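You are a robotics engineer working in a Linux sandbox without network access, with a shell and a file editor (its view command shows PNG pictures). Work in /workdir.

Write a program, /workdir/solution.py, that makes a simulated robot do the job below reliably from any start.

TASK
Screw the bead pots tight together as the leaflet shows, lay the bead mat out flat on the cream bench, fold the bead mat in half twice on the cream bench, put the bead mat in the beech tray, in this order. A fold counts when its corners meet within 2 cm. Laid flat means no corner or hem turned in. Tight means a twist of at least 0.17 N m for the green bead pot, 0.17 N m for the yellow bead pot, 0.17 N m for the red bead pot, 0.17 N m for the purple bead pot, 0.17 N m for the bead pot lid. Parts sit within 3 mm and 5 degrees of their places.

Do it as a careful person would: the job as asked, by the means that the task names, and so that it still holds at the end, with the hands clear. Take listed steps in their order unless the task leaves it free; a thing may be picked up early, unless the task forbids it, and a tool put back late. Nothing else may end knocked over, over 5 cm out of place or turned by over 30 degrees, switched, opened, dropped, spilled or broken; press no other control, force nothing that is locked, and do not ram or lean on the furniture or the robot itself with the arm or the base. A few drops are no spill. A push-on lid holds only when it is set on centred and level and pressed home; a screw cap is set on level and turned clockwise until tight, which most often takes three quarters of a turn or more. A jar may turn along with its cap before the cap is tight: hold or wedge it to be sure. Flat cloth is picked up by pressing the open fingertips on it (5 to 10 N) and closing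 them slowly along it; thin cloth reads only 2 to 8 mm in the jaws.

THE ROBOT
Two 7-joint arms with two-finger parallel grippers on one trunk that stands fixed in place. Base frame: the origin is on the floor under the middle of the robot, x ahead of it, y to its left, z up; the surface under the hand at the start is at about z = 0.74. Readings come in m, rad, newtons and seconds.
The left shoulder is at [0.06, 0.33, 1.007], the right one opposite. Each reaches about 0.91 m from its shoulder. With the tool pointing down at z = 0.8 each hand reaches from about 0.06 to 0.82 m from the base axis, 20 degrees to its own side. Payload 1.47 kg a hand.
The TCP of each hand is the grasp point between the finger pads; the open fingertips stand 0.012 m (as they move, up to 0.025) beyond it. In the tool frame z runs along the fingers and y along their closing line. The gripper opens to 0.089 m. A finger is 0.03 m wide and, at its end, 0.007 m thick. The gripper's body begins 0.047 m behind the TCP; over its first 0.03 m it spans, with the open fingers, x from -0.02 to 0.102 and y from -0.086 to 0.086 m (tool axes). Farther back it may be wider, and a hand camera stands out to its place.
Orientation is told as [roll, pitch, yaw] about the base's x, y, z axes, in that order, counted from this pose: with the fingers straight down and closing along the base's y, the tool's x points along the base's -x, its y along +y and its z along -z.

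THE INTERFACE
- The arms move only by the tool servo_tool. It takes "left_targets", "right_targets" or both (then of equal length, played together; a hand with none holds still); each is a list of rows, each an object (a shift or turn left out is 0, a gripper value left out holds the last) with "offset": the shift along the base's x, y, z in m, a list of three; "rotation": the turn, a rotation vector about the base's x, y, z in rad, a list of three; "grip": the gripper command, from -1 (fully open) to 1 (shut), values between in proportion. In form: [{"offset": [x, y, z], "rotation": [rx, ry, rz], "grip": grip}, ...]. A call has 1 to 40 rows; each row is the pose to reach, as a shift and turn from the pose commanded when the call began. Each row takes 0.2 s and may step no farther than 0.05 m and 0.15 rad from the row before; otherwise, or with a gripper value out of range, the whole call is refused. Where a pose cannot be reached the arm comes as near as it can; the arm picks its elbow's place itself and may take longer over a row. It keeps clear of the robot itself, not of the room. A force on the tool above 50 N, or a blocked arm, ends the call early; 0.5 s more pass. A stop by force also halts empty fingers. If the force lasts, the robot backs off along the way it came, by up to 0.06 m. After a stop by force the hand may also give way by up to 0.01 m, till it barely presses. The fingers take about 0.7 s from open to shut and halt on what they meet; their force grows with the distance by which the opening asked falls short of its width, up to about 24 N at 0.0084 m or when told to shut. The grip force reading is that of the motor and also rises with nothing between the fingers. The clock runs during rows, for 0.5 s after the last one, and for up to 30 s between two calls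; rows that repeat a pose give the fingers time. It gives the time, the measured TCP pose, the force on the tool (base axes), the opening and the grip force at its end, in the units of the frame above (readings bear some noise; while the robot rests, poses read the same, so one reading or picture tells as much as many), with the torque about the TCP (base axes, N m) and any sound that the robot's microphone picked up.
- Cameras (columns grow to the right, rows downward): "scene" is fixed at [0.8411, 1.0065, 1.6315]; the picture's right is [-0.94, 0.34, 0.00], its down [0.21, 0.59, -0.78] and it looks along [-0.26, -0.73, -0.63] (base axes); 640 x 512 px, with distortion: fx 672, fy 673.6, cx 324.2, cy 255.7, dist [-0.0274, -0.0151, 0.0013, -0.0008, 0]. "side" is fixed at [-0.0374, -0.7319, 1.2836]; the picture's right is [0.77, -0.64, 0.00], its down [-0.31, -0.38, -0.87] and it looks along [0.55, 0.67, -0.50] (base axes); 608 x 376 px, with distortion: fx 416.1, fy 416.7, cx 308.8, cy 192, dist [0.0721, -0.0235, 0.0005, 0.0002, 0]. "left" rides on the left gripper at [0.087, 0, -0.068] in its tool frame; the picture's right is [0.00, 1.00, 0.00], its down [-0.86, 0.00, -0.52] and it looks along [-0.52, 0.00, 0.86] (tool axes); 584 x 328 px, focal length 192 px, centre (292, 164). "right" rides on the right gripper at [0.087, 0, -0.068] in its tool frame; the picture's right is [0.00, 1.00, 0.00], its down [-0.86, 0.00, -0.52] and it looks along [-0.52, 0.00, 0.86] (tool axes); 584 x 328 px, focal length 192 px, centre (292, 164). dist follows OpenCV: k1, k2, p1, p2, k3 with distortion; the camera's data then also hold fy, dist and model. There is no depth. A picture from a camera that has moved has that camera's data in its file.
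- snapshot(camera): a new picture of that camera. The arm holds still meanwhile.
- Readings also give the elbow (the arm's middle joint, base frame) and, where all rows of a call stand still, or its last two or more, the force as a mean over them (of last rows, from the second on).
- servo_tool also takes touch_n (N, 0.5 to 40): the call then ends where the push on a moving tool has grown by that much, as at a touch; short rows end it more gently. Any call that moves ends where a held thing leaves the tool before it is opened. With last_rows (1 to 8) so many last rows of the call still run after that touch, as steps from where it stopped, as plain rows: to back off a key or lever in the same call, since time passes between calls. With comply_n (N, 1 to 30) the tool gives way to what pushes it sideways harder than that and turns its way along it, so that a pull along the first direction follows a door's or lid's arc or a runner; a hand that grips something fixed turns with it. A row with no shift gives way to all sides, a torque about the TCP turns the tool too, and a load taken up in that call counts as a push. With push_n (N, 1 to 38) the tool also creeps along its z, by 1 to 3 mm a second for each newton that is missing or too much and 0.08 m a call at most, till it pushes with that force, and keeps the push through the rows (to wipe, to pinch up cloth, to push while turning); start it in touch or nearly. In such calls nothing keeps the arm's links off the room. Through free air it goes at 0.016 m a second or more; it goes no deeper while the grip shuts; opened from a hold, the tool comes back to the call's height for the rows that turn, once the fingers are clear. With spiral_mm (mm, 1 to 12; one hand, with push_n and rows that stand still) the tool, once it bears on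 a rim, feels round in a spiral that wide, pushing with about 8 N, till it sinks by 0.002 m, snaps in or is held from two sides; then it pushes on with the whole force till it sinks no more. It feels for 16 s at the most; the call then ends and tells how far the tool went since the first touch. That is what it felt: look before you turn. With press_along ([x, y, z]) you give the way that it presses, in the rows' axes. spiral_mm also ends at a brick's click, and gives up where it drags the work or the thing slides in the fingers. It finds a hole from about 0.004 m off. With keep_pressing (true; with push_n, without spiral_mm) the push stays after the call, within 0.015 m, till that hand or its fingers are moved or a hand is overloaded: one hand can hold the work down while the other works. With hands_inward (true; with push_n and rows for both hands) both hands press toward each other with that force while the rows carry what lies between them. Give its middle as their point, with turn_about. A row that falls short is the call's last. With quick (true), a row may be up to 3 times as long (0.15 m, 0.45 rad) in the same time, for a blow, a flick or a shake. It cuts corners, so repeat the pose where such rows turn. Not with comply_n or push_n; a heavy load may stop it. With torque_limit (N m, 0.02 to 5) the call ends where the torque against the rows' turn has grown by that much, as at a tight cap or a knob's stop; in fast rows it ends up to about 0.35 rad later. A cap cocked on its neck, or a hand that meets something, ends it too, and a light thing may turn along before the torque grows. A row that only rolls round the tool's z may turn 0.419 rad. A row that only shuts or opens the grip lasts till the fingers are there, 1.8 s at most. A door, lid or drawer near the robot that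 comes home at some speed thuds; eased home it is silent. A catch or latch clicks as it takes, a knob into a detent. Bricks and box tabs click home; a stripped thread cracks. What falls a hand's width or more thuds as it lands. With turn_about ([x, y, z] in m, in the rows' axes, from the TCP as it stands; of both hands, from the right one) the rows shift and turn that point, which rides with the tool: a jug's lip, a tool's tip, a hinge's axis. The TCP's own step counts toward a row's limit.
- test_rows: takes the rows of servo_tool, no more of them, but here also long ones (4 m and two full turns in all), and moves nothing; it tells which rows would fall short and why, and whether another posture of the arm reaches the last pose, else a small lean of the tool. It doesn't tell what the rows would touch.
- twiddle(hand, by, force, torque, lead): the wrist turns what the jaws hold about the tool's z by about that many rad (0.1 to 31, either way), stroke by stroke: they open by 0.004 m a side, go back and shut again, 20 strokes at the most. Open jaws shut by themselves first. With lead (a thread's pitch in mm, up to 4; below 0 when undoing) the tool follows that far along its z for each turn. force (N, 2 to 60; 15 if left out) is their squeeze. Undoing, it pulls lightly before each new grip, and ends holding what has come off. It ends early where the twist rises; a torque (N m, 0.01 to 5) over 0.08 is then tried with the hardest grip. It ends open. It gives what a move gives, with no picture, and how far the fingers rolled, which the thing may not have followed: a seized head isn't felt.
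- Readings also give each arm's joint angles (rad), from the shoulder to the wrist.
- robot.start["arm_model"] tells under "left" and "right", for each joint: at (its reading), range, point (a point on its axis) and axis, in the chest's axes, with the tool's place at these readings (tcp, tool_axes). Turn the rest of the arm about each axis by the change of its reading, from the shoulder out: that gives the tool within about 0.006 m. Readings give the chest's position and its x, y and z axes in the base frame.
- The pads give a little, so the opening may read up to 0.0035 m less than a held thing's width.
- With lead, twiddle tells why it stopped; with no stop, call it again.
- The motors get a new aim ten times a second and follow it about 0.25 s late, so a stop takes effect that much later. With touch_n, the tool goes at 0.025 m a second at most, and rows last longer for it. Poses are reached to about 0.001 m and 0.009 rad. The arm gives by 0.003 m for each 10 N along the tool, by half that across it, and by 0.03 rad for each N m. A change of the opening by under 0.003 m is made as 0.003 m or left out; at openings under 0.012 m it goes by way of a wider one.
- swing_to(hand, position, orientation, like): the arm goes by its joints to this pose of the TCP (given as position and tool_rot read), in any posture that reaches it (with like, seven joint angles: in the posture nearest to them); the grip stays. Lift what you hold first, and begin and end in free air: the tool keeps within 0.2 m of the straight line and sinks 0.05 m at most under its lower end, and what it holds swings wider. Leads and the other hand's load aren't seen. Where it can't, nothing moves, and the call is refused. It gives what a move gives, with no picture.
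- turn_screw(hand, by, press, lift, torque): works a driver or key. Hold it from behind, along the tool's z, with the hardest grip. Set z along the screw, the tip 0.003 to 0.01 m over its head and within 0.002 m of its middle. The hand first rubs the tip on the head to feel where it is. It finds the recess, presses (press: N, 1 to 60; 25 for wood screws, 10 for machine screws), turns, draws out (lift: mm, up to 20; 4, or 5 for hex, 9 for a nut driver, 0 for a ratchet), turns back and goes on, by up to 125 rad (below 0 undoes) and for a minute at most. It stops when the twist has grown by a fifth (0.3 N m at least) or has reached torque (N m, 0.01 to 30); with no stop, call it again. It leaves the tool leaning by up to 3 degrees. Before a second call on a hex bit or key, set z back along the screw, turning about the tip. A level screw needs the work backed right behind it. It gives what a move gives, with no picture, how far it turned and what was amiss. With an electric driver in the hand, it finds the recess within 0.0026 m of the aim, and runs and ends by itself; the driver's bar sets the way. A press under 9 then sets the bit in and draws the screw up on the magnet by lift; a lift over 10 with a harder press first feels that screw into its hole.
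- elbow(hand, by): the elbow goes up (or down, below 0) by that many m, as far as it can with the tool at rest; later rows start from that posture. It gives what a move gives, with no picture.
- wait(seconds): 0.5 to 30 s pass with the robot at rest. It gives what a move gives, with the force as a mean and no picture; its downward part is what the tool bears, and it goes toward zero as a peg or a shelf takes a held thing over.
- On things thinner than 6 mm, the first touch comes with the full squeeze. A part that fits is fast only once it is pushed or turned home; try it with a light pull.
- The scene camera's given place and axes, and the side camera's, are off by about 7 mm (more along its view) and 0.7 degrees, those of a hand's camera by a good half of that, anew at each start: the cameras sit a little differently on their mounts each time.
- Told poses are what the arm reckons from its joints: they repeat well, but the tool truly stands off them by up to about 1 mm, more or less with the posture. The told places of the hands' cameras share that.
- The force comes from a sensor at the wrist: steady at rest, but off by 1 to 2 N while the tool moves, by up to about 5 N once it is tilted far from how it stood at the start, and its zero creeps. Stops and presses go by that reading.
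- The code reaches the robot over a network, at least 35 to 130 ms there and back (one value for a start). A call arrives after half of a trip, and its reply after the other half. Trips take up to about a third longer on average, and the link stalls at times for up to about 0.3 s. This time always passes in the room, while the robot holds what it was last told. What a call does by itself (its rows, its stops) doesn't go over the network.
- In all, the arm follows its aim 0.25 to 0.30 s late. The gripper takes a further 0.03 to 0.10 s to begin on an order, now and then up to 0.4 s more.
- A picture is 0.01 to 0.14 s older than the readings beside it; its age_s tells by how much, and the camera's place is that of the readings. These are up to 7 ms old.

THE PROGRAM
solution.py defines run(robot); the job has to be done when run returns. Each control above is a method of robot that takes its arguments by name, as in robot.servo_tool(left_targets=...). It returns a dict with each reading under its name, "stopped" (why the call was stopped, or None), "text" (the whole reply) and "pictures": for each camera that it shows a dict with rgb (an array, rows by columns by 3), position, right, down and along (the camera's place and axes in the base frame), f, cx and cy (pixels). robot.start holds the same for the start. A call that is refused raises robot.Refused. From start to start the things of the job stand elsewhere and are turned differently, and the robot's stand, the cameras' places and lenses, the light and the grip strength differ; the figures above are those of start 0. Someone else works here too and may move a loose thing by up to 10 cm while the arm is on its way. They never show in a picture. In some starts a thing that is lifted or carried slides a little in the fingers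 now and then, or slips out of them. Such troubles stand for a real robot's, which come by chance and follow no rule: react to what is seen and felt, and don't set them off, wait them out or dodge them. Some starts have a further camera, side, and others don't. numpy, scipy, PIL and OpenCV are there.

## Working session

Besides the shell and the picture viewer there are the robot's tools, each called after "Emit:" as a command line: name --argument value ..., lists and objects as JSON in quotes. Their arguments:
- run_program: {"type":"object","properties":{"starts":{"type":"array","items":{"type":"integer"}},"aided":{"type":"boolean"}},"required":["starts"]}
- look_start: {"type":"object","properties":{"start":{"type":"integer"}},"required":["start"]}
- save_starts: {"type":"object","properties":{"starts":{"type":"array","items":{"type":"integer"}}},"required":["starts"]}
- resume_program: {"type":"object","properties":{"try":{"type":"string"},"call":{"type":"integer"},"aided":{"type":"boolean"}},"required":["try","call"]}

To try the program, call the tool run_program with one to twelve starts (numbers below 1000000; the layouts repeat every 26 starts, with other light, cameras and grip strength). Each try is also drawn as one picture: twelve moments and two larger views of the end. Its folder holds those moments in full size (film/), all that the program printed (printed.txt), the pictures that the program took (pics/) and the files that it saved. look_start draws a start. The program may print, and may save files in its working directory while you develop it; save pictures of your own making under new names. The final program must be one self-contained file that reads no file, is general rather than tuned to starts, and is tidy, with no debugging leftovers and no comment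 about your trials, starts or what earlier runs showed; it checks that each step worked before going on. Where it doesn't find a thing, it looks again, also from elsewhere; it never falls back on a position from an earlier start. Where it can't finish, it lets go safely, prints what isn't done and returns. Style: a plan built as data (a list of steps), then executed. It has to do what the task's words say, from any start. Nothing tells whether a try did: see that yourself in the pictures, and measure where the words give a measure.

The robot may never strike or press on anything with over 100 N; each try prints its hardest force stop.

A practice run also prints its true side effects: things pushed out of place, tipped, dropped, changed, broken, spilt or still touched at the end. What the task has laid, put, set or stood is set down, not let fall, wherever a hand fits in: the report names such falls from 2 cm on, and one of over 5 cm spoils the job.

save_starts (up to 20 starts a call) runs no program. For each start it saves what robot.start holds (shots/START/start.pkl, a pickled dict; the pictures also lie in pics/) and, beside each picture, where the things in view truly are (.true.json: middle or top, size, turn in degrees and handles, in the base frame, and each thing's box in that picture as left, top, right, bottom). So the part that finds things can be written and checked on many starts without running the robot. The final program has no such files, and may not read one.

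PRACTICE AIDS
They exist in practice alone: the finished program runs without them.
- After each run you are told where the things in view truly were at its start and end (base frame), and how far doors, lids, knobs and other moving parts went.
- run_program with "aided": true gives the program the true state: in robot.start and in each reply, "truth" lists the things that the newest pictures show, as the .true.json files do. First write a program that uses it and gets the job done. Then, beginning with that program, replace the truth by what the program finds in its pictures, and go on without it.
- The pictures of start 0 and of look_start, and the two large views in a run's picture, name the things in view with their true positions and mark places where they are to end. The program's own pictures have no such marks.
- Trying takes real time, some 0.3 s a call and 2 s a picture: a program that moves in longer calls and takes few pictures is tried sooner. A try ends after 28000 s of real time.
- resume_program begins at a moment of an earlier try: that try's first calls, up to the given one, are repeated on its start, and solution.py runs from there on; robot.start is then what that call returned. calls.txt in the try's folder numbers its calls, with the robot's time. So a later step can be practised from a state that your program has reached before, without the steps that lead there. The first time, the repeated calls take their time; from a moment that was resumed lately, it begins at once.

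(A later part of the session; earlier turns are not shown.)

```bash
cd /workdir/dev; wc -l src/*.py x/*.py; cat src/80_mat.py
```

```text
    74 src/00_head.py
   235 src/10_motion.py
   141 src/20_view.py
   252 src/30_find.py
    95 src/35_shape.py
   124 src/40_scene.py
   200 src/50_worker.py
   362 src/60_pots.py
   275 src/70_cloth.py
   443 src/80_mat.py
    63 src/90_plan.py
    12 x/a1.py
    10 x/a2.py
    14 x/a3.py
    14 x/a4.py
     4 x/b0.py
     7 x/b1.py
    27 x/b2.py
    12 x/b3.py
     9 x/b4.py
    33 x/bed.py
    20 x/c4.py
    13 x/e1.py
    21 x/e2.py
    14 x/e3.py
     6 x/e4.py
     3 x/e5.py
    15 x/f.py
     6 x/full.py
    11 x/full2.py
    17 x/full3.py
    45 x/g.py
    13 x/lib.py
  2590 total
# ---------------------------------------------------------------- laying the mat flat

MAT_DIAGONAL = math.hypot(MAT_LONG, MAT_SHORT)
TIP_DEPTH = 0.026
LAYING_MOVES = 40


def square_to(way):
    return np.array([-way[1], way[0]])


def tip_pinch(xy, inward):
    return Pinch(xy + TIP_DEPTH * inward, square_to(inward), 0.044)


def hem_pinch(tip, partner):
    """A pinch by a corner that closes along the hem which leads to another corner."""
    arm, other = tip.arms_toward(partner)
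    along = unit(partner - tip.xy)
    inward = square_to(along) * np.sign(square_to(along) @ other)
    along = arm if abs(arm @ inward) < 0.2 else along
    return Pinch(tip.xy + 0.046 * along + 0.018 * inward, -along, 0.04, one_sided=True)


def loose_tip(worker, shape):
    """The tip of a heap that is most likely a corner of the mat and that the left hand can get at."""
    scene = worker.scene

    def merit(tip):
        inside = tip.xy + TIP_DEPTH * tip.inward
        cramped = max(0.06 - scene.gap(np.array([*above(inside, 0.02), 0.0])), 0, scene.bench.outside(inside) + 0.02)
        trails = tip.angle < 2.0 and tip.inward @ worker.trailing < -0.6
        return (dist(tip.xy, shape.centre) - 0.04 * max(tip.angle - 1.6, 0) + 0.12 * trails - 3 * cramped
                + 3 * min(spare_reach("left", above(inside, 0.03)), 0))

    return max(shape.tips(widest=math.pi), key=merit)


def trail_out(worker, tip):
    """Hangs the mat by a tip and trails it out to the left; returns the tip at its far end."""
    arms, scene = worker.arms, worker.scene
    end = np.array([scene.bench.low[0] + 0.14, min(scene.bench.high[1] - 0.07, mat_line(scene) + 0.36, 0.64)])
    worker.rest("right")
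    pinch(worker, {"left": tip_pinch(tip.xy, tip.inward)})
    hang_by_one(worker, "left", end - 0.52 * ALONG_Y, MAT_DIAGONAL + 0.005, -math.pi / 2 - heading(tip.inward))
    lay_down(worker, "left", end, ALONG_Y, 0.52)
    shape = outline_of_mat(worker, look_down(worker, {"right": end - 0.36 * ALONG_Y}))
    if not shape.found:
        raise Setback("the bead mat's far end is not to be seen")
    return max(shape.tips(widest=math.pi), key=lambda far: dist(far.xy, arms.at("left")[:2]))


def hang_diagonal(worker, shape):
    """Finds a diagonal by trailing the mat, draws it taut and lays it down, so that the other corners trail."""
    tip = trail_out(worker, loose_tip(worker, shape))
    diagonal = worker.arms.at("left")[:2] - tip.xy
    if diagonal[1] < 0.2:
        raise Setback("the bead mat stays bunched up")
    pinch(worker, {"right": tip_pinch(tip.xy, unit(tip.inward + unit(diagonal)))})
    hang_by_two(worker, 0.1, 0.26, slack=0.012)
    draw_taut(worker, MAT_DIAGONAL - 2 * TIP_DEPTH - 0.008, 2.0)
    draw_along(worker, ((-0.05, 0.26), (-0.05, 0.16), (0.1, 0.06), (0.225, DRAG_HEIGHT)))
    spread_out(worker, SIDES)


def hem_flaw(hem):
    """How unlike a long hem that lies straight the line between two tips is."""
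    left, right = hem
    bends = [math.acos(min(tip.arms_toward(other.xy)[0] @ unit(other.xy - tip.xy), 1)) for tip, other in (hem, hem[::-1])]
    return (sum(bends) + 0.7 * sum(abs(tip.angle - math.pi / 2) for tip in hem)
            + 15 * abs(dist(left.xy, right.xy) - MAT_LONG + 0.005))


def crossing(hem, other):
    """Where two hems cross, well away from their ends; or None."""
    a, b, c, d = (tip.xy for tip in (*hem, *other))
    shares = np.linalg.lstsq(np.array([b - a, c - d]).T, c - a, rcond=None)[0]
    return a + shares[0] * (b - a) if np.abs(shares - 0.5).max() < 0.42 else None


def hem_shows(view, hem, notch):
    """How clearly a hem shows, near a notch in the outline, as a dark line on the layer under it."""
    way, cell = unit(hem[0].xy - hem[1].xy), 0.0006
    along, across = np.meshgrid(np.arange(-0.1, 0.1, cell), np.arange(-0.016, 0.016, cell), indexing="ij")
    points = above(notch + along[..., None] * way + across[..., None] * square_to(way), 0.003)
    on_mat = ndimage.minimum_filter(view.sample(mat_share(view) * view.clear, points) > 0.6, 15)
    lines = on_mat * ndimage.gaussian_filter(view.sample(view.light, points), (2, 1.6), order=(0, 2))
    best = np.zeros(lines.shape[1])
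    for row in lines[::5]:
        best = ndimage.maximum_filter1d(best, 3) + row
    note("shows", round(best.max(), 3), hem[0].xy.round(2), hem[1].xy.round(2))  # dev
    return best.max()


def graspable(scene, hem):
    """Whether two corners lie so that each hand can get at one."""
    left, right = (tip.xy for tip in hem)
    return (dist(left, right) > 0.26 and unit(left - right)[1] > 0.4
            and all(scene.bench.outside(tip.xy + TIP_DEPTH * tip.inward) < -0.008
                    and spare_reach(side, above(tip.xy, 0.03)) > -0.08 for side, tip in zip(SIDES, hem)))


def free_hem(worker, shape):
    """Two corners, the left one first, with a long hem between them that nothing lies on; or None."""
    def flaw(hem):
        return hem_flaw(hem) + 0.8 * (worker.trailing @ (hem[0].xy + hem[1].xy - 2 * shape.centre) < 0)

    hems = sorted(itertools.combinations(sorted(shape.tips(), key=lambda tip: -tip.xy[1]), 2), key=flaw)
    note("hems", [(round(float(flaw(hem)), 2), (hem[0].xy * 100).round().tolist(), (hem[1].xy * 100).round().tolist()) for hem in hems[:2]])  # dev
    if not hems or flaw(hems[0]) > 2.0:
        return None
    best = hems[0]
    for rival in hems[1:]:
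        notch = crossing(best, rival)
        if notch is not None and hem_flaw(rival) < 2.6 and 0.4 < shape.share < 0.7:
            view = look_down(worker, {"left" if notch[1] > 0 else "right": notch}, 0.085)[0]
            show_notch(view, notch)  # dev
            best = max((best, rival), key=lambda hem: hem_shows(view, hem, notch))
            break
    return best if graspable(worker.scene, best) else None


def lay_by_hem(worker, shape, hem, overturn=False):
    """Hangs the mat by a long hem and lays it out with that hem leading, if need be on its other face."""
    left, right = hem
    near = square_to(left.xy - right.xy) @ (shape.centre - right.xy) < 0 and not overturn
    pinch(worker, {"left": hem_pinch(left, right.xy), "right": hem_pinch(right, left.xy)})
    hang_by_two(worker, 0.32 if near else 0.1, 0.28, slack=0.012)
    draw_taut(worker, MAT_LONG - 0.06, 1.2)
    if near:
        draw_along(worker, ((0.32, 0.27), (0.2, 0.2), (0.07, DRAG_HEIGHT + 0.012), (0.045, DRAG_HEIGHT)))
        spread_out(worker, SIDES)
    elif overturn:
        draw_along(worker, ((-0.07, 0.27), (-0.07, 0.19), (0.17, 0.07), (0.25, 0.055)))
        release(worker, SIDES)
    else:
        draw_along(worker, ((-0.03, 0.27), (-0.03, 0.17), (0.17, DRAG_HEIGHT + 0.012), (0.275, DRAG_HEIGHT)))
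        spread_out(worker, SIDES)


def scrape(worker, shape, hem):
    """Draws the mat by its sound hem over the bench's edge, which opens a flap under it or turns that one up."""
    left, right = hem
    lay_by_hem(worker, shape, hem, overturn=square_to(left.xy - right.xy) @ (shape.centre - right.xy) < 0)


def sound_hem(worker, shape):
    """The long hem that has no blunt corner, or None."""
    for ends in ([0, 1], [3, 2]):
        if not shape.blunt[ends].any():
            hem = tuple(min(shape.tips(), key=lambda tip: dist(tip.xy, corner)) for corner in shape.corners[ends])
            if hem_flaw(hem) < 1.2 and graspable(worker.scene, hem):
                return hem
    return None


def brush(worker, shape):
    """Brushes outward just above the mat where most of a corner is missing, to turn back a flap that lies on top."""
    creases = [(shape.rim[np.argmin(np.linalg.norm(shape.rim - corner, axis=1))], corner) for corner in shape.box.corners]
    crease, corner = max(creases, key=lambda pair: dist(*pair))
    way, side = unit(corner - crease), "left" if corner[1] > shape.centre[1] else "right"
    worker.rest(other_side(side))
    poses = touch_poses(worker, {side: (2 * crease - corner - 0.035 * way, way)}, 0.0)
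    touch_down(worker, poses)
    end = leaned(side, poses[side].over(corner))
    worker.arms.go(side, end, end.raised(0.07), step=0.012)


def smooth(worker, shape):
    """Strokes the two corners of the side that lacks most apart."""
    first = np.argmax(shape.lacks)
    ends = sorted(shape.corners[[first, (first + 1) % 4]], key=heading, reverse=True)
    strokes = {}
    for side, corner, other in zip(SIDES, ends, ends[::-1]):
        outward = unit(corner - shape.centre)
        strokes[side] = corner - 0.024 * outward, 0.03 * unit(unit(corner - other) + 0.25 * outward)
    stroke(worker, strokes)


def fetch(worker, shape):
    """Lifts the mat off the tray and lays it on the bench."""
    worker.rest("left")
    pinch(worker, {"right": Pinch(shape.centre, ALONG_Y)})
    hang_by_one(worker, "right", shape.centre, 0.3, 0.0)
    abandon_mat(worker)


def next_move(worker, shape, moves, gain):
    """What to do next to a mat that has had some moves, with the arguments for it; None once it lies flat."""
    bench = worker.scene.bench
    strokes = len(list(itertools.takewhile(lambda move: move is smooth, reversed(moves))))
    spread = shape.share > 0.86 and bench.outside(shape.rim).max() < 0.01 and shape.rim[:, 0].max() < bench.low[0] + 0.34
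    note("flat?", round(shape.share, 3), (shape.lacks * 1000).round(), round(shape.dents * 1000), shape.blunt * 1)  # dev
    if worker.scene.tray.outside(shape.centre) < 0.03:
        return fetch, ()
    if spread and shape.blunt.any() and (shape.lacks.max() > 0.0155 or shape.dents > 0.014):
        if moves[-1:] != [brush]:
            return brush, ()
        if scrape not in moves[-3:] and (hem := sound_hem(worker, shape)):
            return scrape, (hem,)
    elif spread:
        if shape.share > 0.955 and shape.lacks.max() < 0.013 + 0.001 * strokes and shape.dents < 0.011 + 0.001 * strokes:
            return None
        if strokes < 3 and shape.lacks.max() < 0.045 and (not strokes or gain > 0.01 or shape.lacks.max() < 0.025):
            return smooth, ()
    strip = shape.share > 0.47 and shape.box.size[0] * shape.box.size[1] < 0.6 * MAT_LONG * MAT_SHORT
    hopeful = strip or shape.share > 0.65 or moves[-1:] in ([hang_diagonal], [scrape]) or (moves and gain > 0.06)
    since = list(itertools.takewhile(lambda move: move is not hang_diagonal, reversed(moves)))
    if hopeful and since.count(lay_by_hem) < 4 and (hem := free_hem(worker, shape)):
        return lay_by_hem, (hem,)
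    return hang_diagonal, ()


def lay_flat(worker):
    """Hangs the mat by a diagonal, then by its long hems, and smooths it, till all of it lies open."""
    moves, share = [], 0.0
    for _ in range(LAYING_MOVES):
        shape = see_mat(worker)
        choice, share = next_move(worker, shape, moves, shape.share - share), shape.share
        if choice is None:
            return
        move, arguments = choice
        moves.append(move)
        note("ACT", move.__name__.split("_")[-1])  # dev
        try:
            move(worker, shape, *arguments)
        except Setback:
            note("setback", sys.exc_info()[1])  # dev
            abandon_mat(worker)
    raise Trouble("the bead mat would not lie flat")


# ---------------------------------------------------------------- folding the mat and putting it away

EDGE_DEPTH, FROM_HEM, SLANT = 0.044, 0.044, 0.8


def see_tray(worker):
    """Looks at the tray from above, from more places if it is not where it was."""
    scene, views = worker.scene, []
    for aside in (0.0, 0.12, -0.12):
        views += look_down(worker, {"right": scene.tray.centre + aside * ALONG_Y})
        if tray := find_tray(views, scene.bench, scene.tray):
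            note("tray", tray.centre, round(tray.yaw, 3), DEV["truth"].get("beech tray", {}).get("centre"), DEV["truth"].get("beech tray", {}).get("yaw"))  # dev
            scene.tray = tray
            return tray
    raise Trouble("the tray is nowhere to be seen")


def left_rim(tray):
    """The middle of the tray's left rim, and the way that leads out of the tray over it."""
    out, depth = max(((toward(tray.yaw + turn * math.pi / 2), tray.size[turn % 2]) for turn in range(4)),
                     key=lambda option: option[0][1])
    return tray.centre + out * depth / 2, out


def check_fold(shape, size):
    """Layers that miss each other make the outline larger than the packet, or dent it."""
    over = shape.box.size - size
    note("folded?", (over * 1000).round(1), round(shape.share, 3), round(shape.dents * 1000), layers(), "GAP", gaps())  # dev
    if over.max() > 0.016 or over.min() < -0.022 or shape.dents > 0.016:
        raise Setback("the corners of the fold do not meet")


def lopsided(worker, side):
    """How much more of the mat lies beyond a hand that pinches its middle line than before it."""
    arms, view = worker.arms, worker.look(side)
    inward = unit(arms.at(other_side(side)) - arms.at(side))[:2]
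    depths, spans = np.meshgrid(np.arange(0.01, 0.06, 0.01), np.arange(0.06, 0.16, 0.001), indexing="ij")
    beyond, before = (view.sample(mat_share(view), above(arms.at(side)[:2] + depths[..., None] * inward + sign * spans[..., None]
                                                         * square_to(inward) * OUTWARD[side], 0.002)) > 0.5 for sign in (1, -1))
    return 0.001 * np.median(beyond.sum(1) - before.sum(1))


def fold_lengthwise(worker):
    """Lifts the mat by its middle line, so that the halves hang together, and lays it with one end on the tray's rim."""
    DEV["turn"] = 0.0  # dev
    see_tray(worker)
    near_left, near_right, far_right, far_left = see_mat(worker).corners
    name_layers(far_left, near_left, near_right, far_right)  # dev
    ends = {"left": (near_left + far_left) / 2, "right": (near_right + far_right) / 2}
    along = unit(ends["left"] - ends["right"])
    pinch(worker, {side: Pinch(end - 0.02 * OUTWARD[side] * along + 0.0015 * square_to(along), square_to(along))
                   for side, end in ends.items()})
    misses = [lopsided(worker, side) for side in SIDES]
    note("lopsided", np.array(misses) * 1000, true_flanks(worker))  # dev
    if max(map(abs, misses)) > 0.02:
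        raise Setback("the bead mat was not taken by its middle")
    lay_strip(worker)
    strip = see_mat(worker)
    note("strip", layers(), tops())  # dev
    near_left, near_right = strip.corners[:2]
    along = unit(near_left - near_right)
    middle = (near_left + near_right) / 2 - (MAT_SHORT / 2 - 0.017) * square_to(along)
    crease(worker, {side: middle + OUTWARD[side] * 0.115 * along for side in SIDES}, along)
    crease(worker, {"left": middle}, along)
    check_fold(see_mat(worker), (MAT_LONG + 0.005, MAT_SHORT / 2 + 0.005))


def crease(worker, places, along):
    """Presses a fold flat with open fingertips, {side: place}; the hands give way as the layers settle."""
    arms = worker.arms
    poses = touch_poses(worker, {side: (xy, along) for side, xy in places.items()}, 0.08)
    touch_down(worker, {side: pose.raised(0.012) for side, pose in poses.items()})
    before = {side: arms.at(side) for side in places}  # dev
    try: arms.call("servo_tool", push_n=8, **F2["comply"], **{f"{side}_targets": [{}] * 12 for side in places})  # dev
    except arms.robot.Refused as e: note("REFUSED", e); arms.call("servo_tool", push_n=8, **{f"{side}_targets": [{}] * 12 for side in places})  # dev
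    note("pressing", [((arms.at(side) - before[side]) * 1000).round().tolist() + [round(1000 * (arms.pose(side).height - tip_length(0.08)), 1)] + arms.read(side, "ft_force").tolist() for side in places])  # dev
    arms.follow({side: [arms.pose(side).raised(0.07)] for side in places}, step=0.03)
    note("creased", layers(True), tops())  # dev


def lay_strip(worker):
    """Lowers the doubled mat beside the bench and draws it up over the edge."""
    middle, angle, _ = hands_line(worker.arms)
    swing(worker, [(*middle, angle, 0.18)])
    draw_along(worker, ((-0.045, 0.19), (-0.045, 0.1), (0.055, DRAG_HEIGHT + 0.012), (0.21, DRAG_HEIGHT)))
    note("drawn", layers(True))  # dev
    slip_off(worker, ALONG_X, 0.02)
    worker.scene.mat_at -= 0.04 * worker.trailing


def take_edge(worker, side, edge, inward, dip):
    """One finger pins all layers down while the other, coming along the bench, turns their edge up against it."""
    worker.rest(other_side(side))
    tip = edge + EDGE_DEPTH * inward
    pinch(worker, {side: Pinch(tip, -inward, EDGE_DEPTH + 0.012, one_sided=True)}, dip)
    closeup(worker, side)  # dev
    return tip


def slanting(side, tip, height, way, tilt):
    """A shut hand with its fingertips at a place and its fingers slanting down along a way (or, below zero, against it)."""
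    pose = Pose(np.zeros(3), wrap(heading(way) - math.pi / 2) + OUTWARD[side] * math.pi, roll=-tilt)
    return replace(pose, at=above(tip, height) - tip_length(0) * pose.axes[:, 2])


def drawn_off(pose):
    """Where a slanting hand stands once it has left the edge that it held."""
    return pose.over(pose.at[:2] - 0.052 * unit(pose.axes[:2, 2]), pose.height + 0.02)


def slanted(side, tip, height, way, tilt):
    """A shut hand that slants as much as its reach allows, up to a tilt."""
    poses = [slanting(side, tip, height, way, less) for less in np.linspace(tilt, math.copysign(0.15, tilt), 14)]
    return next((pose for pose in poses if reaches(side, pose, drawn_off(pose))), poses[-1])


def draw_off(worker, side, width):
    """Opens a slanting hand a little and draws it off the mat."""
    arms = worker.arms
    pose = arms.pose(side)
    back = drawn_off(pose)
    arms.go(side, pose.raised(0.002, width=width / 2), pose.raised(0.003, width=width), settle=1)
    note("opened", layers(True))  # dev
    arms.go(side, back, back.raised(0.05, roll=pose.roll * 0.6), leaned(side, back.raised(0.1, roll=0.0)), step=0.02)
    worker.pinches.clear()


@contextlib.contextmanager
def pinned(worker, xy, way):
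    """Meanwhile the right hand's fingertips, slanting along a way, hold the mat down, if they get there."""
    arms = worker.arms
    poses = [slanting("right", xy - back * way, 0.003, way, tilt)
             for back in (0.0, 0.025, 0.05) for tilt in np.arange(0.45, 1.05, 0.05)]
    pose = next((replace(pose, width=0.0) for pose in poses if reaches("right", pose, pose.raised(0.06))), None)
    if pose and not worker.travel("right", pose.raised(0.06), settle=0):
        arms.go("right", pose.raised(0.016), step=0.015)
        arms.go("right", pose, step=0.005, settle=1, touch_n=4)
    note("pin", pose and pose.roll, arms.read("right", "ft_force"), arms.pose("right").height, layers(True))  # dev
    yield
    if pose:
        arms.go("right", arms.pose("right").raised(0.06), step=0.02)


def fold_across(worker):
    """Takes both layers of the right end and turns them over, like a page, on to the left end."""
    strip = see_mat(worker)
    near_left, near_right, far_right, far_left = strip.corners
    along = toward(strip.box.yaw)
    tip = take_edge(worker, "left", near_right + FROM_HEM * unit(far_right - near_right), along, F2["dip"])
    goal = near_left + FROM_HEM * unit(far_left - near_left) - (EDGE_DEPTH + F2["extra"]) * along
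    last = slanted("left", goal, 0.015, along, -SLANT).roll
    move_mat(worker, {"left": [slanting("left", tip + (goal - tip) * (1 - math.cos(math.pi * share)) / 2,
                                        0.015 + 0.105 * math.sin(math.pi * share), along, -last * share)
                               for share in np.linspace(0.1, 1, 10)]}, step=0.02, settle=1, upright=False)
    note("turned", last, worker.arms.opening("left"), layers(True))  # dev
    with pinned(worker, goal - 0.05 * along, along):
        draw_off(worker, "left", 0.016)
    note("off", layers(True), tops())  # dev
    crease(worker, {"left": strip.corners.mean(0) + 0.017 * along}, square_to(along))
    corner = near_left + 0.02 * unit(far_left - near_left)
    iron(worker, "left", corner - 0.095 * along, corner - 0.012 * along)
    worker.scene.mat_at = goal - 0.04 * along
    check_fold(see_mat(worker), (MAT_LONG / 2, MAT_SHORT / 2))


def iron(worker, side, start, end, force=8):
    """Brushes along just over the packet with shut fingertips, which lays a curled hem down, and presses that flat."""
    arms = worker.arms
    pose = touch_poses(worker, {side: (start, unit(end - start))}, 0.0)[side].raised(0.008)
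    touch_down(worker, {side: pose})
    arms.go(side, leaned(side, pose.over(end)), step=0.012)
    note("brushed", layers(True))  # dev
    arms.rows(side, [{}] * 8, push_n=force)
    note("pressed", round(arms.pose(side).height - tip_length(0), 4), layers(True))  # dev
    arms.go(side, arms.pose(side).raised(0.01), arms.pose(side).raised(0.07), step=0.02)
    note("ironed", layers(True))  # dev


def put_in_tray(worker):
    """Lifts the packet by its folded corner, where all layers are joined, and trails it into the tray."""
    arms, tray = worker.arms, see_tray(worker)
    packet = see_mat(worker).box
    along, (_, out) = toward(packet.yaw), left_rim(tray)
    side = "right" if spare_reach("right", above(packet.centre, 0.03)) > REACH_MARGIN else "left"
    inward = unit(along + square_to(along))
    worker.rest(other_side(side))
    pinch(worker, {side: Pinch(packet.place(-packet.size / 2) + F2["deep"] * inward, square_to(inward), 0.085)})
    note("taken", layers(True))  # dev
    closeup(worker, side)  # dev
    diagonal = MAT_LONG / 2 * out + MAT_SHORT / 2 * square_to(out)
    way, end = -unit(diagonal), tray.centre - diagonal / 2 + 0.012 * unit(diagonal)
    pose = arms.pose(side)
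    move_mat(worker, {side: [pose.raised(0.05), pose.over(packet.centre, 0.19)]}, step=0.02)
    hang_by_one(worker, side, end - 0.3 * way, 0.23, heading(out) - packet.yaw)
    DEV["turn"] = heading(out) - packet.yaw  # dev
    pose = arms.pose(side)
    move_mat(worker, {side: [pose.over(end - back * way, height) for back, height in
                             ((0.27, 0.2), (0.16, 0.16), (0.06, 0.09), (0.015, 0.05), (0.0, DRAG_HEIGHT + TRAY_FLOOR))]},
             step=0.018, settle=1)
    note("laid", arms.read(side, "ft_force"), layers(True))  # dev
    release(worker, [side])
    note("opened", layers(True), tops())  # dev
    worker.scene.mat_at = tray.centre
    shape = see_mat(worker, TRAY_FLOOR + 0.004)
    note("in tray", tray.outside(shape.rim).max())  # dev
    check_fold(shape, (MAT_LONG / 2, MAT_SHORT / 2))
    if tray.outside(shape.rim).max() > 0:
        raise Setback("the bead mat hangs over the tray's rim")


F2 = dict(dip=0.085, extra=-0.012, comply={}, deep=0.022)
```

```bash
cd /workdir/dev; cat src/00_head.py src/10_motion.py src/50_worker.py src/90_plan.py
```

```text
"""Screw the bead pots into a tower, lay the bead mat flat, fold it twice, put it in the tray."""
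import contextlib
import itertools
import math
from dataclasses import dataclass, replace

import cv2
import numpy as np
from scipy import ndimage, optimize
from scipy.spatial.transform import Rotation

BENCH_Z = 0.74
SIDES = ("left", "right")
SHOULDER = {"left": np.array([0.06, 0.33, 1.007]), "right": np.array([0.06, -0.33, 1.007])}
OUTWARD = {"left": 1.0, "right": -1.0}
FULL_OPENING = 0.0888

BENCH_SIZE = np.array([0.60, 1.22])
LEAFLET_WIDTH, LEAFLET_DEPTH, LEAFLET_HEIGHT = 0.42, 0.195, 0.265
TRAY_SIZE, TRAY_HEIGHT, TRAY_FLOOR, TRAY_HUE = np.array([0.26, 0.23]), 0.025, 0.005, 58
MAT_LONG, MAT_SHORT, MAT_HUE = 0.35, 0.25, -105
POT_RADIUS, BEAD_RADIUS, BEAD_HEIGHT, POT_PITCH = 0.025, 0.021, 0.025, 0.026


@dataclass(frozen=True)
class Part:
    """A pot or the lid; hue and strength are those of its colour against the cream bench."""
    name: str
    hue: float
    strength: float
    height: float = 0.031


BLUE = Part("blue bead pot", -110, 0.60)
LID = Part("bead pot lid", -103, 0.14, 0.013)
TOWER = (BLUE, Part("green bead pot", 178, 0.38), Part("yellow bead pot", 80, 0.55),
         Part("red bead pot", 20, 0.52), Part("purple bead pot", -64, 0.48), LID)


class Trouble(Exception):
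    """A step could not be finished."""


class Setback(Trouble):
    """The mat slipped or came to lie badly, so that some of the work has to be done again."""


def unit(v):
    v = np.asarray(v, float)
    return v / max(np.linalg.norm(v), 1e-9)


def dist(a, b):
    return float(np.linalg.norm(np.asarray(a, float) - np.asarray(b, float)))


def heading(v):
    return math.atan2(v[1], v[0])


def toward(angle):
    return np.array([math.cos(angle), math.sin(angle)])


def wrap(angle):
    return (angle + math.pi) % math.tau - math.pi


def above(xy, height):
    """The point (or points) at a height over the bench."""
    xy = np.asarray(xy, float)[..., :2]
    return np.concatenate([xy, np.broadcast_to(BENCH_Z + np.asarray(height), xy.shape[:-1])[..., None]], -1)


# ---------------------------------------------------------------- moving the arms

TOOL_DOWN = np.diag([-1.0, 1.0, -1.0])
REACH_MARGIN = 0.012
USUAL_POSTURE = {"left": [1.3, -0.45, -0.9, 2.2, -0.4, 1.2, -2.55], "right": [1.2, -0.25, -0.7, 2.2, -0.2, 1.2, -2.55]}


@dataclass(frozen=True)
class Pose:
    """A place of the TCP. Yaw is not wrapped; a positive pitch raises the hand's camera."""
    at: np.ndarray
    yaw: float
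    pitch: float = 0.0
    width: float = None
    roll: float = 0.0

    @property
    def angles(self):
        return np.array([self.roll, self.pitch, self.yaw])

    @property
    def axes(self):
        return Rotation.from_euler("xyz", self.angles).as_matrix() @ TOOL_DOWN

    @property
    def height(self):
        return float(self.at[2] - BENCH_Z)

    def raised(self, by, **changes):
        return replace(self, at=self.at + (0.0, 0.0, by), **changes)

    def over(self, xy, height=None, **changes):
        return replace(self, at=above(xy, self.height if height is None else height), **changes)

    def steps_to(self, goal, step, turn):
        roll, _, yaw = goal.angles - self.angles
        steepest = max(abs(math.sin(pose.pitch)) for pose in (self, goal))
        angle = math.sqrt(dist(self.angles, goal.angles) ** 2 + 2 * abs(roll * yaw) * steepest)
        return max(1, math.ceil(dist(self.at, goal.at) / step), math.ceil(angle / turn))

    def blend(self, goal, count):
        """Evenly spaced poses on the way to the goal, which is the last of them."""
        shares = np.arange(1, count + 1)[:, None] / count
        return [Pose(at, yaw, pitch, goal.width, roll) for at, (roll, pitch, yaw) in
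                zip(self.at + shares * (goal.at - self.at), self.angles + shares * (goal.angles - self.angles))]


def tip_length(width):
    """How far the fingertips stand beyond the TCP at an opening."""
    return math.sqrt(0.055 ** 2 - (0.0355 - (FULL_OPENING - width) / 2) ** 2) - 0.030


def grip_value(width):
    return float(np.clip(1 - 2 * width / FULL_OPENING, -1, 1))


def spare_reach(side, at, along=(0.0, 0.0, -1.0)):
    """How much the arm could still stretch with the TCP at a point (or points) and the fingers along a line."""
    along = np.asarray(along)
    out = at - 0.247 * along - SHOULDER[side]
    across = out - (out * along).sum(-1, keepdims=True) * along
    across /= np.maximum(np.linalg.norm(across, axis=-1, keepdims=True), 1e-6)
    return 0.645 - np.linalg.norm(out - 0.076 * across, axis=-1)


def reaches(side, *poses, margin=REACH_MARGIN):
    return all(spare_reach(side, pose.at, pose.axes[:, 2]) > margin for pose in poses)


def leaned(side, pose, margin=REACH_MARGIN):
    """An upright pose, with the fingers leaning away from the shoulder as far as the reach demands."""
    ahead = toward(bearing(side, pose.at) - pose.yaw)
    for lean in np.sin(np.arange(0.0, 1.1, 0.05)):
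        roll = math.asin(lean * ahead[1])
        leaning = replace(pose, roll=roll, pitch=-math.asin(lean * ahead[0] / math.cos(roll)))
        if reaches(side, leaning, margin=margin):
            break
    return leaning


def bearing(side, xy):
    return heading(np.asarray(xy)[:2] - SHOULDER[side][:2])


def yaw_range(side, xy):
    """The yaws that the wrist takes with ease over a place, lowest first."""
    ahead = bearing(side, xy)
    ends = ahead + OUTWARD[side] * np.array([0.0, 5.5])
    return float(ends.min()), float(ends.max())


def yaws_like(side, xy, yaw, period=math.tau):
    low, high = yaw_range(side, xy)
    first = low + (yaw - low) % period
    return [float(y) for y in np.arange(first, high + 1e-9, period)]


class Arms:
    """The robot's controls in terms of absolute poses."""

    def __init__(self, robot):
        self.robot = robot
        self.now = robot.start

    def call(self, control, **arguments):
        """Runs a control; returns why it ended early, if it did."""
        self.now = getattr(self.robot, control)(**arguments)
        return self.now["stopped"] or ("out of reach" if "out of reach" in self.now["text"] else None)

    def read(self, side, name):
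        return np.array(self.now[f"{side}_{name}"], float)

    def at(self, side):
        return self.read(side, "position")

    def opening(self, side):
        return float(self.read(side, "opening"))

    def axes(self, side):
        return Rotation.from_euler("xyz", self.read(side, "tool_rot")).as_matrix() @ TOOL_DOWN

    def pose(self, side):
        roll, pitch, yaw = self.read(side, "tool_rot")
        rough = OUTWARD[side] * (self.read(side, "joint angles")[6] + math.pi)
        return Pose(self.at(side), rough + wrap(yaw - rough), pitch, None, roll)

    def sampled(self, paths, step):
        """The paths of one or both hands, cut into rows of equal count."""
        last = {side: self.pose(side) for side in paths}
        rows = {side: [] for side in paths}
        for leg in zip(*paths.values()):
            goals = dict(zip(paths, leg))
            count = max(last[side].steps_to(goal, step, 0.135) for side, goal in goals.items())
            for side, goal in goals.items():
                rows[side] += last[side].blend(goal, count)
            last = goals
        return rows

    def follow(self, paths, step=0.04, settle=0, **options):
        """Moves through lists of poses, {side: [pose, ...]}; returns why it stopped early, if so."""
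        rows = {side: poses + poses[-1:] * settle for side, poses in self.sampled(paths, step).items()}
        origin = {side: (self.at(side), self.axes(side)) for side in rows}
        while any(rows.values()):
            count = min(self.rows_in_call(poses, origin[side][1]) for side, poses in rows.items())
            targets = {f"{side}_targets": [self.row(pose, *origin[side]) for pose in poses[:count]]
                       for side, poses in rows.items()}
            stopped = self.call("servo_tool", **targets, **options)
            origin = {side: (poses[count - 1].at, poses[count - 1].axes) for side, poses in rows.items()}
            rows = {side: poses[count:] for side, poses in rows.items()}
            if stopped:
                return stopped
        return None

    @staticmethod
    def rows_in_call(poses, axes):
        turns = [Rotation.from_matrix(pose.axes @ axes.T).magnitude() for pose in poses[:40]]
        return next((i for i, turn in enumerate(turns) if turn > 2.95), len(turns))

    @staticmethod
    def row(pose, at, axes):
        row = {"offset": (pose.at - at).tolist(),
               "rotation": Rotation.from_matrix(pose.axes @ axes.T).as_rotvec().tolist()}
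        if pose.width is not None:
            row["grip"] = grip_value(pose.width)
        return row

    def persist(self, paths, step, settle=0, upright=True):
        """Follows paths; where an arm falls short it goes on with its fingers leaning farther, and at last unturned."""
        for margin in (REACH_MARGIN, 0.035, 0.06, 0.08):
            leader = next(iter(paths))
            stations = [self.at(leader), *(pose.at for pose in paths[leader])]
            stopped = self.follow({side: [leaned(side, pose, margin) if upright else pose for pose in poses]
                                   for side, poses in paths.items()}, step, settle)
            if stopped != "out of reach":
                return stopped
            if all(dist(self.at(side), poses[-1].at) < 0.012 for side, poses in paths.items()):
                return None
            leg = np.argmin([dist(a, self.at(leader)) + dist(self.at(leader), b) - dist(a, b)
                             for a, b in zip(stations, stations[1:])])
            paths = {side: [replace(pose, yaw=self.pose(side).yaw) if margin > REACH_MARGIN else pose
                            for pose in poses[leg:]] for side, poses in paths.items()}
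        return stopped

    def go(self, side, *poses, **options):
        return self.follow({side: list(poses)}, **options)

    def go_exactly(self, side, pose, step=0.02):
        stopped = self.go(side, pose, step=step, settle=1)
        if not stopped and dist(self.at(side), pose.at) > 0.0005:
            stopped = self.go(side, pose, settle=1)
        return stopped

    def rows(self, side, rows, **options):
        return self.call("servo_tool", **{f"{side}_targets": rows}, **options)

    def grip(self, side, width):
        self.rows(side, [{"grip": grip_value(width)}])
        return self.opening(side)

    def roll(self, angles, step=0.4, settle=0, **options):
        """Turns upright tools on the spot, {side: angle}, anticlockwise from above if positive."""
        count = max(1, math.ceil(max(map(abs, angles.values())) / step))
        shares = np.minimum(np.arange(1, count + settle + 1) / count, 1)
        return self.call("servo_tool", **{f"{side}_targets": [{"rotation": [0, 0, angle * share]} for share in shares]
                                          for side, angle in angles.items()}, **options)

    def weigh(self, side):
        """The downward pull on a hand at rest."""
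        self.rows(side, [{}] * 4)
        return -float(self.read(side, "ft_force")[2])

    def awkward(self, side):
        """Whether the arm stands mirrored or with its elbow locked straight."""
        joints = self.read(side, "joint angles")
        return joints[3] < 0.25 or abs(wrap(joints[0] - USUAL_POSTURE[side][0])) > 1.9

    def raise_elbow(self, side):
        """Lifts the elbow if it has sagged to one side of the line from the shoulder to the hand."""
        ahead = toward(bearing(side, self.at(side) - 0.247 * self.axes(side)[:, 2]))
        elbow = self.read(side, "elbow") - SHOULDER[side]
        if abs(ahead[0] * elbow[1] - ahead[1] * elbow[0]) > 0.14:
            note("   elbow", side, self.read(side, "elbow"), self.read(side, "joint angles"))  # dev
            self.call("elbow", hand=side, by=max(0.28 - elbow[2], 0.02))
            note("   elbow", side, self.read(side, "elbow"), self.read(side, "joint angles"))  # dev

    def resettle(self, side, at):
        self.call("swing_to", hand=side, position=list(at), orientation=[0.0, 0.0, 0.0], like=USUAL_POSTURE[side])

    def ease(self, side):
        """Takes a push back, so that the arm no longer springs."""
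        for _ in range(3):
            if self.read(side, "ft_force")[2] > 2.5:
                self.rows(side, [{}] * 3, push_n=1)


# ---------------------------------------------------------------- the worker

def other_side(side):
    return SIDES[1 - SIDES.index(side)]


class Worker:
    """The robot together with what it has learnt of the scene."""

    def __init__(self, robot):
        self.arms = Arms(robot)
        self.cameras = {side: Camera(robot.start["pictures"][side]) for side in SIDES}
        self.sightings, self.landmarks = [], {}
        self.scene = None
        self.hang = dict.fromkeys(SIDES, 0.0)
        self.pinches = {}
        self.trailing = np.zeros(2)

    def look(self, side):
        view = View(self.arms.robot.snapshot(camera=side)["pictures"][side], self.cameras[side])
        if self.scene:
            view.hide(leaflet_corners(self.scene.leaflet))
        return view

    def balls(self, side):
        return hand_balls([self.arms.pose(side)], self.arms.opening(side), self.hang[side])[0]

    def travel(self, side, goal, settle=1):
        """Moves a hand through free air; returns why it stopped early, if it did."""
        arms = self.arms
        width = max(arms.opening(side), goal.width or 0.0)
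        way = route(self.scene, side, arms.pose(side), goal, width, self.hang[side], self.balls(other_side(side)))
        if way is None:
            raise Setback(f"the {side} hand finds no free way")
        note("travel", side, [(p.at.round(3).tolist(), round(p.yaw, 1)) for p in way])  # dev
        way = [replace(pose, width=goal.width) for pose in way]
        stopped = arms.go(side, *way, step=0.04 - 0.05 * math.sqrt(self.hang[side]), settle=settle)
        if stopped == "out of reach" and arms.awkward(side) and not self.hang[side]:
            arms.resettle(side, self.rest_pose(side).at)
        note("   travel end", arms.read(side, "elbow"), arms.read(side, "joint angles"))  # dev
        if not self.hang[side]:
            arms.raise_elbow(side)
        return stopped

    def rest_pose(self, side):
        outward = OUTWARD[side]
        aside = np.clip(outward * self.scene.bench.centre[1] + 0.55, 0.15, 0.6)
        return Pose(above((0.3, outward * aside), 0.23), outward * 0.9, width=FULL_OPENING)

    def rest(self, side):
        if dist(self.arms.at(side), self.rest_pose(side).at) > 0.03:
            self.travel(side, self.rest_pose(side), settle=0)

    def outline(self, view, part, guess):
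        return Outline(view, self.scene.stack_of(part), guess)

    def outline_place(self, view, part, guess, reach=0.012):
        """The exact place of a part, or of the tower, that stands near a guess, or None."""
        xy, contrast = self.outline(view, part, guess).fit(reach)
        DEV["n"] > 13 and note("   fit", part.name, contrast)  # dev
        return xy if contrast > 0.17 and np.abs(xy - guess).max() < reach else None

    def add_sighting(self, view, part, xy):
        landmark = self.landmarks.setdefault(part, len(self.sightings))
        self.sightings.append(Sighting(view, landmark, xy, *self.outline(view, part, xy).stretches(xy)))

    def calibrate(self):
        if self.sightings:
            places = calibrate(list(self.cameras.values()), self.sightings)
            self.scene.places.update({part: places[landmark] for part, landmark in self.landmarks.items()})

    def moved(self, part, xy=None):
        """Notes a part's new place, or that it has none."""
        self.landmarks.pop(part, None)
        self.scene.places.pop(part, None)
        if xy is not None:
            self.scene.places[part] = np.array(xy[:2])

    def recognise(self, views, part, grid):
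        free = (self.scene.leaflet.outside(grid.points) > 0.01) & (self.scene.bench.outside(grid.points) < -0.012)
        return spot(views, self.scene.stack_of(part), grid, free)

    def keep_track(self, view, part):
        """Notes it if a view shows that a part was moved; returns how surely it shows the part."""
        last = self.scene.places[part]
        xy, sure = self.recognise([view], part, Grid.around(last, 0.16, 0.003))
        if dist(xy, last) > 0.03 and sure > 0.6:
            note("moved", part.name, last, xy, sure)  # dev
            self.moved(part, xy)
        return (xy, sure) if dist(xy, self.scene.places[part]) < 0.03 else (last, 0.0)

    def locate(self, side, part, close=False):
        """Looks at a part from where the hand is and keeps track of its neighbours; returns its place or None."""
        view = self.look(side)
        for neighbour, xy in list(self.scene.places.items()):
            if neighbour is not part and dist(xy, self.arms.at(side)[:2]) < 0.2:
                self.keep_track(view, neighbour)
        for neighbour, xy in self.scene.places.items():
            if dist(xy, view.origin[:2]) < dist(self.scene.places[part], view.origin[:2]):
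                view.hide(can_corners(xy, self.scene.height(neighbour)))
        if self.hang[side]:
            view.hide(can_corners(self.arms.at(side)[:2], 0.02) + (0, 0, self.arms.pose(side).height - self.hang[side]))
        xy = self.outline_place(view, part, self.scene.places[part], 0.009) if close else None
        if xy is None and not self.hang[side]:
            rough, sure = self.keep_track(view, part)
            xy = self.outline_place(view, part, rough, 0.014) if sure > 0.42 else None
        if xy is None:
            return None
        if dist(xy, self.scene.places[part]) > 0.005:
            self.moved(part, xy)
        self.add_sighting(view, part, xy)
        self.calibrate()
        self.scene.places[part] = self.outline(view, part, xy).fit(0.004)[0]
        return self.scene.places[part]

    def lookouts(self):
        """Poses from which the hands, between them, see the whole bench."""
        near, middle = self.scene.bench.low[0], self.scene.bench.centre[1]
        for forward, aside in ((0.2, 0.3), (0.2, 0.0), (0.2, -0.3), (0.36, 0.42), (0.36, -0.42), (0.08, 0.12)):
            xy = np.array([near + forward, middle + aside])
            side = "left" if xy[1] > -0.02 else "right"
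            while not reaches(side, Pose(above(xy, 0.22), 0.0)):
                xy += 0.02 * unit(SHOULDER[side][:2] - xy)
            yield side, Pose(above(xy, 0.22), bearing(side, xy) + OUTWARD[side] * 0.1, 0.15, FULL_OPENING)

    def search(self, part):
        """Looks round the bench till a part is seen."""
        for side in SIDES:
            if self.arms.pose(side).height < 0.2:
                self.arms.go(side, self.arms.pose(side).over(self.arms.at(side), 0.21))
        views, grid = [], Grid(self.scene.bench.low, self.scene.bench.high, 0.003)
        for side, pose in self.lookouts():
            self.rest(other_side(side))
            self.travel(side, pose)
            views.append(self.look(side))
            xy, sure = self.recognise(views, part, grid)
            note("search", part.name, xy, sure)  # dev
            if sure > 0.62:
                break
        if sure < 0.35:
            raise Trouble(f"the {part.name} is nowhere to be seen")
        self.moved(part, xy)

    def map_mat(self, views):
        """Notes where the heaped mat lies."""
        scene = self.scene
        covered = fused(views, scene.grid, mat_share, 0.02)[0] > 0.45
        if BLUE in scene.places:
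            covered &= np.linalg.norm(scene.grid.points - scene.places[BLUE], axis=-1) > 0.036
        scene.note_mat(largest_patch(covered & (scene.leaflet.outside(scene.grid.points) > 0)))


def survey(worker):
    """Looks over the bench from several sides, finds the things and calibrates the hands' cameras."""
    arms = worker.arms
    views = [View(arms.robot.start["pictures"][side], worker.cameras[side]) for side in SIDES]
    middle = (arms.at("left")[1] + arms.at("right")[1]) / 2 - 0.04
    for side in SIDES:
        if arms.awkward(side):
            arms.resettle(side, arms.at(side) + (-0.03, OUTWARD[side] * 0.08, 0.05))
    for shift in (0.0, 0.08, -0.08):
        arms.follow({side: [Pose(above((0.42, middle + shift + OUTWARD[side] * 0.3), 0.27), 0.0, 0.25, FULL_OPENING)]
                     for side in SIDES}, settle=1)
        views += [worker.look(side) for side in SIDES]
        arms.follow({side: [Pose(above((0.47, middle + shift - 0.04 + OUTWARD[side] * 0.2), 0.17), OUTWARD[side] * 0.8)]
                     for side in SIDES})
        for turn in (2.2, 1.7):
            arms.roll({side: OUTWARD[side] * turn for side in SIDES}, settle=1)
            views += [worker.look(side) for side in SIDES]
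        arms.roll({side: OUTWARD[side] * -2.9 for side in SIDES})
        bench = find_bench(views)
        leaflet, tray = (find(views, bench) if bench else None for find in (find_leaflet, find_tray))
        if leaflet and tray:
            break
    else:
        raise Trouble("the bench, the leaflet or the tray is not to be seen")
    worker.scene = Scene(bench, leaflet, tray)
    find_parts(worker, views)
    for part in TOWER:
        if part not in worker.scene.places:
            worker.search(part)


def find_parts(worker, views):
    """Notes where some views show the pots, the lid and the mat."""
    bench = worker.scene.bench
    for view in views:
        view.hide(leaflet_corners(worker.scene.leaflet))
    for part in TOWER:
        xy, sure = worker.recognise(views, part, Grid(bench.low, bench.high, 0.003))
        note("survey", part.name, xy, sure, off(part, xy))  # dev
        if sure > 0.45:
            worker.moved(part, xy)
            for view in views:
                if (exact := worker.outline_place(view, part, xy)) is not None:
                    worker.add_sighting(view, part, exact)
    worker.calibrate()
    worker.map_mat(views)


# ---------------------------------------------------------------- the plan

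@dataclass(frozen=True)
class Step:
    """What is done, by which action, and the action to go back to after a setback."""
    words: str
    action: object
    arguments: tuple = ()
    back_to: object = None


PLAN = [
    Step("find the things on the bench", survey),
    Step(f"stand the {BLUE.name} in the open", stand_base),
    *(Step(f"screw on the {part.name}", screw_on, (part,)) for part in TOWER[1:]),
    Step("tighten the tower and stand it aside", tighten),
    Step("lay the bead mat out flat", lay_flat),
    Step("fold the bead mat once", fold_lengthwise, back_to=lay_flat),
    Step("fold the bead mat again", fold_across, back_to=lay_flat),
    Step("put the bead mat in the tray", put_in_tray, back_to=lay_flat),
]
SETBACKS = 6


def carry_out(worker, undone):
    """Works off a list of steps, which is kept up to date."""
    setbacks = 0
    while undone:
        step = undone[0]
        note("STEP", step.words)  # dev
        try:
            step.action(worker, *step.arguments)
            del undone[0]
        except Setback as setback:
            setbacks += 1
            note("SETBACK", setback)  # dev
            if step.back_to is None or setbacks > SETBACKS:
                raise
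            print(f"Laying the bead mat out again: {setback}.")
            abandon_mat(worker)
            undone[:] = PLAN[[earlier.action for earlier in PLAN].index(step.back_to):]


def stand_clear(worker):
    """Sets down whatever the hands still hold and lifts them clear."""
    arms = worker.arms
    for side in SIDES:
        if holds(worker, side):
            arms.go(side, arms.pose(side).over(arms.at(side), worker.hang[side] - 0.01), step=0.005, touch_n=3)
            let_go(worker, side)
    abandon_mat(worker)


def run(robot):
    worker, undone = Worker(robot), list(PLAN)
    try:
        carry_out(worker, undone)
        print("The job is done.")
    except (Trouble, robot.Refused) as trouble:
        note("TROUBLE", trouble)  # dev
        print(f"Stopped: {trouble}. Not done: " + "; ".join(step.words for step in undone) + ".")
        with contextlib.suppress(Trouble, robot.Refused):
            stand_clear(worker)
```

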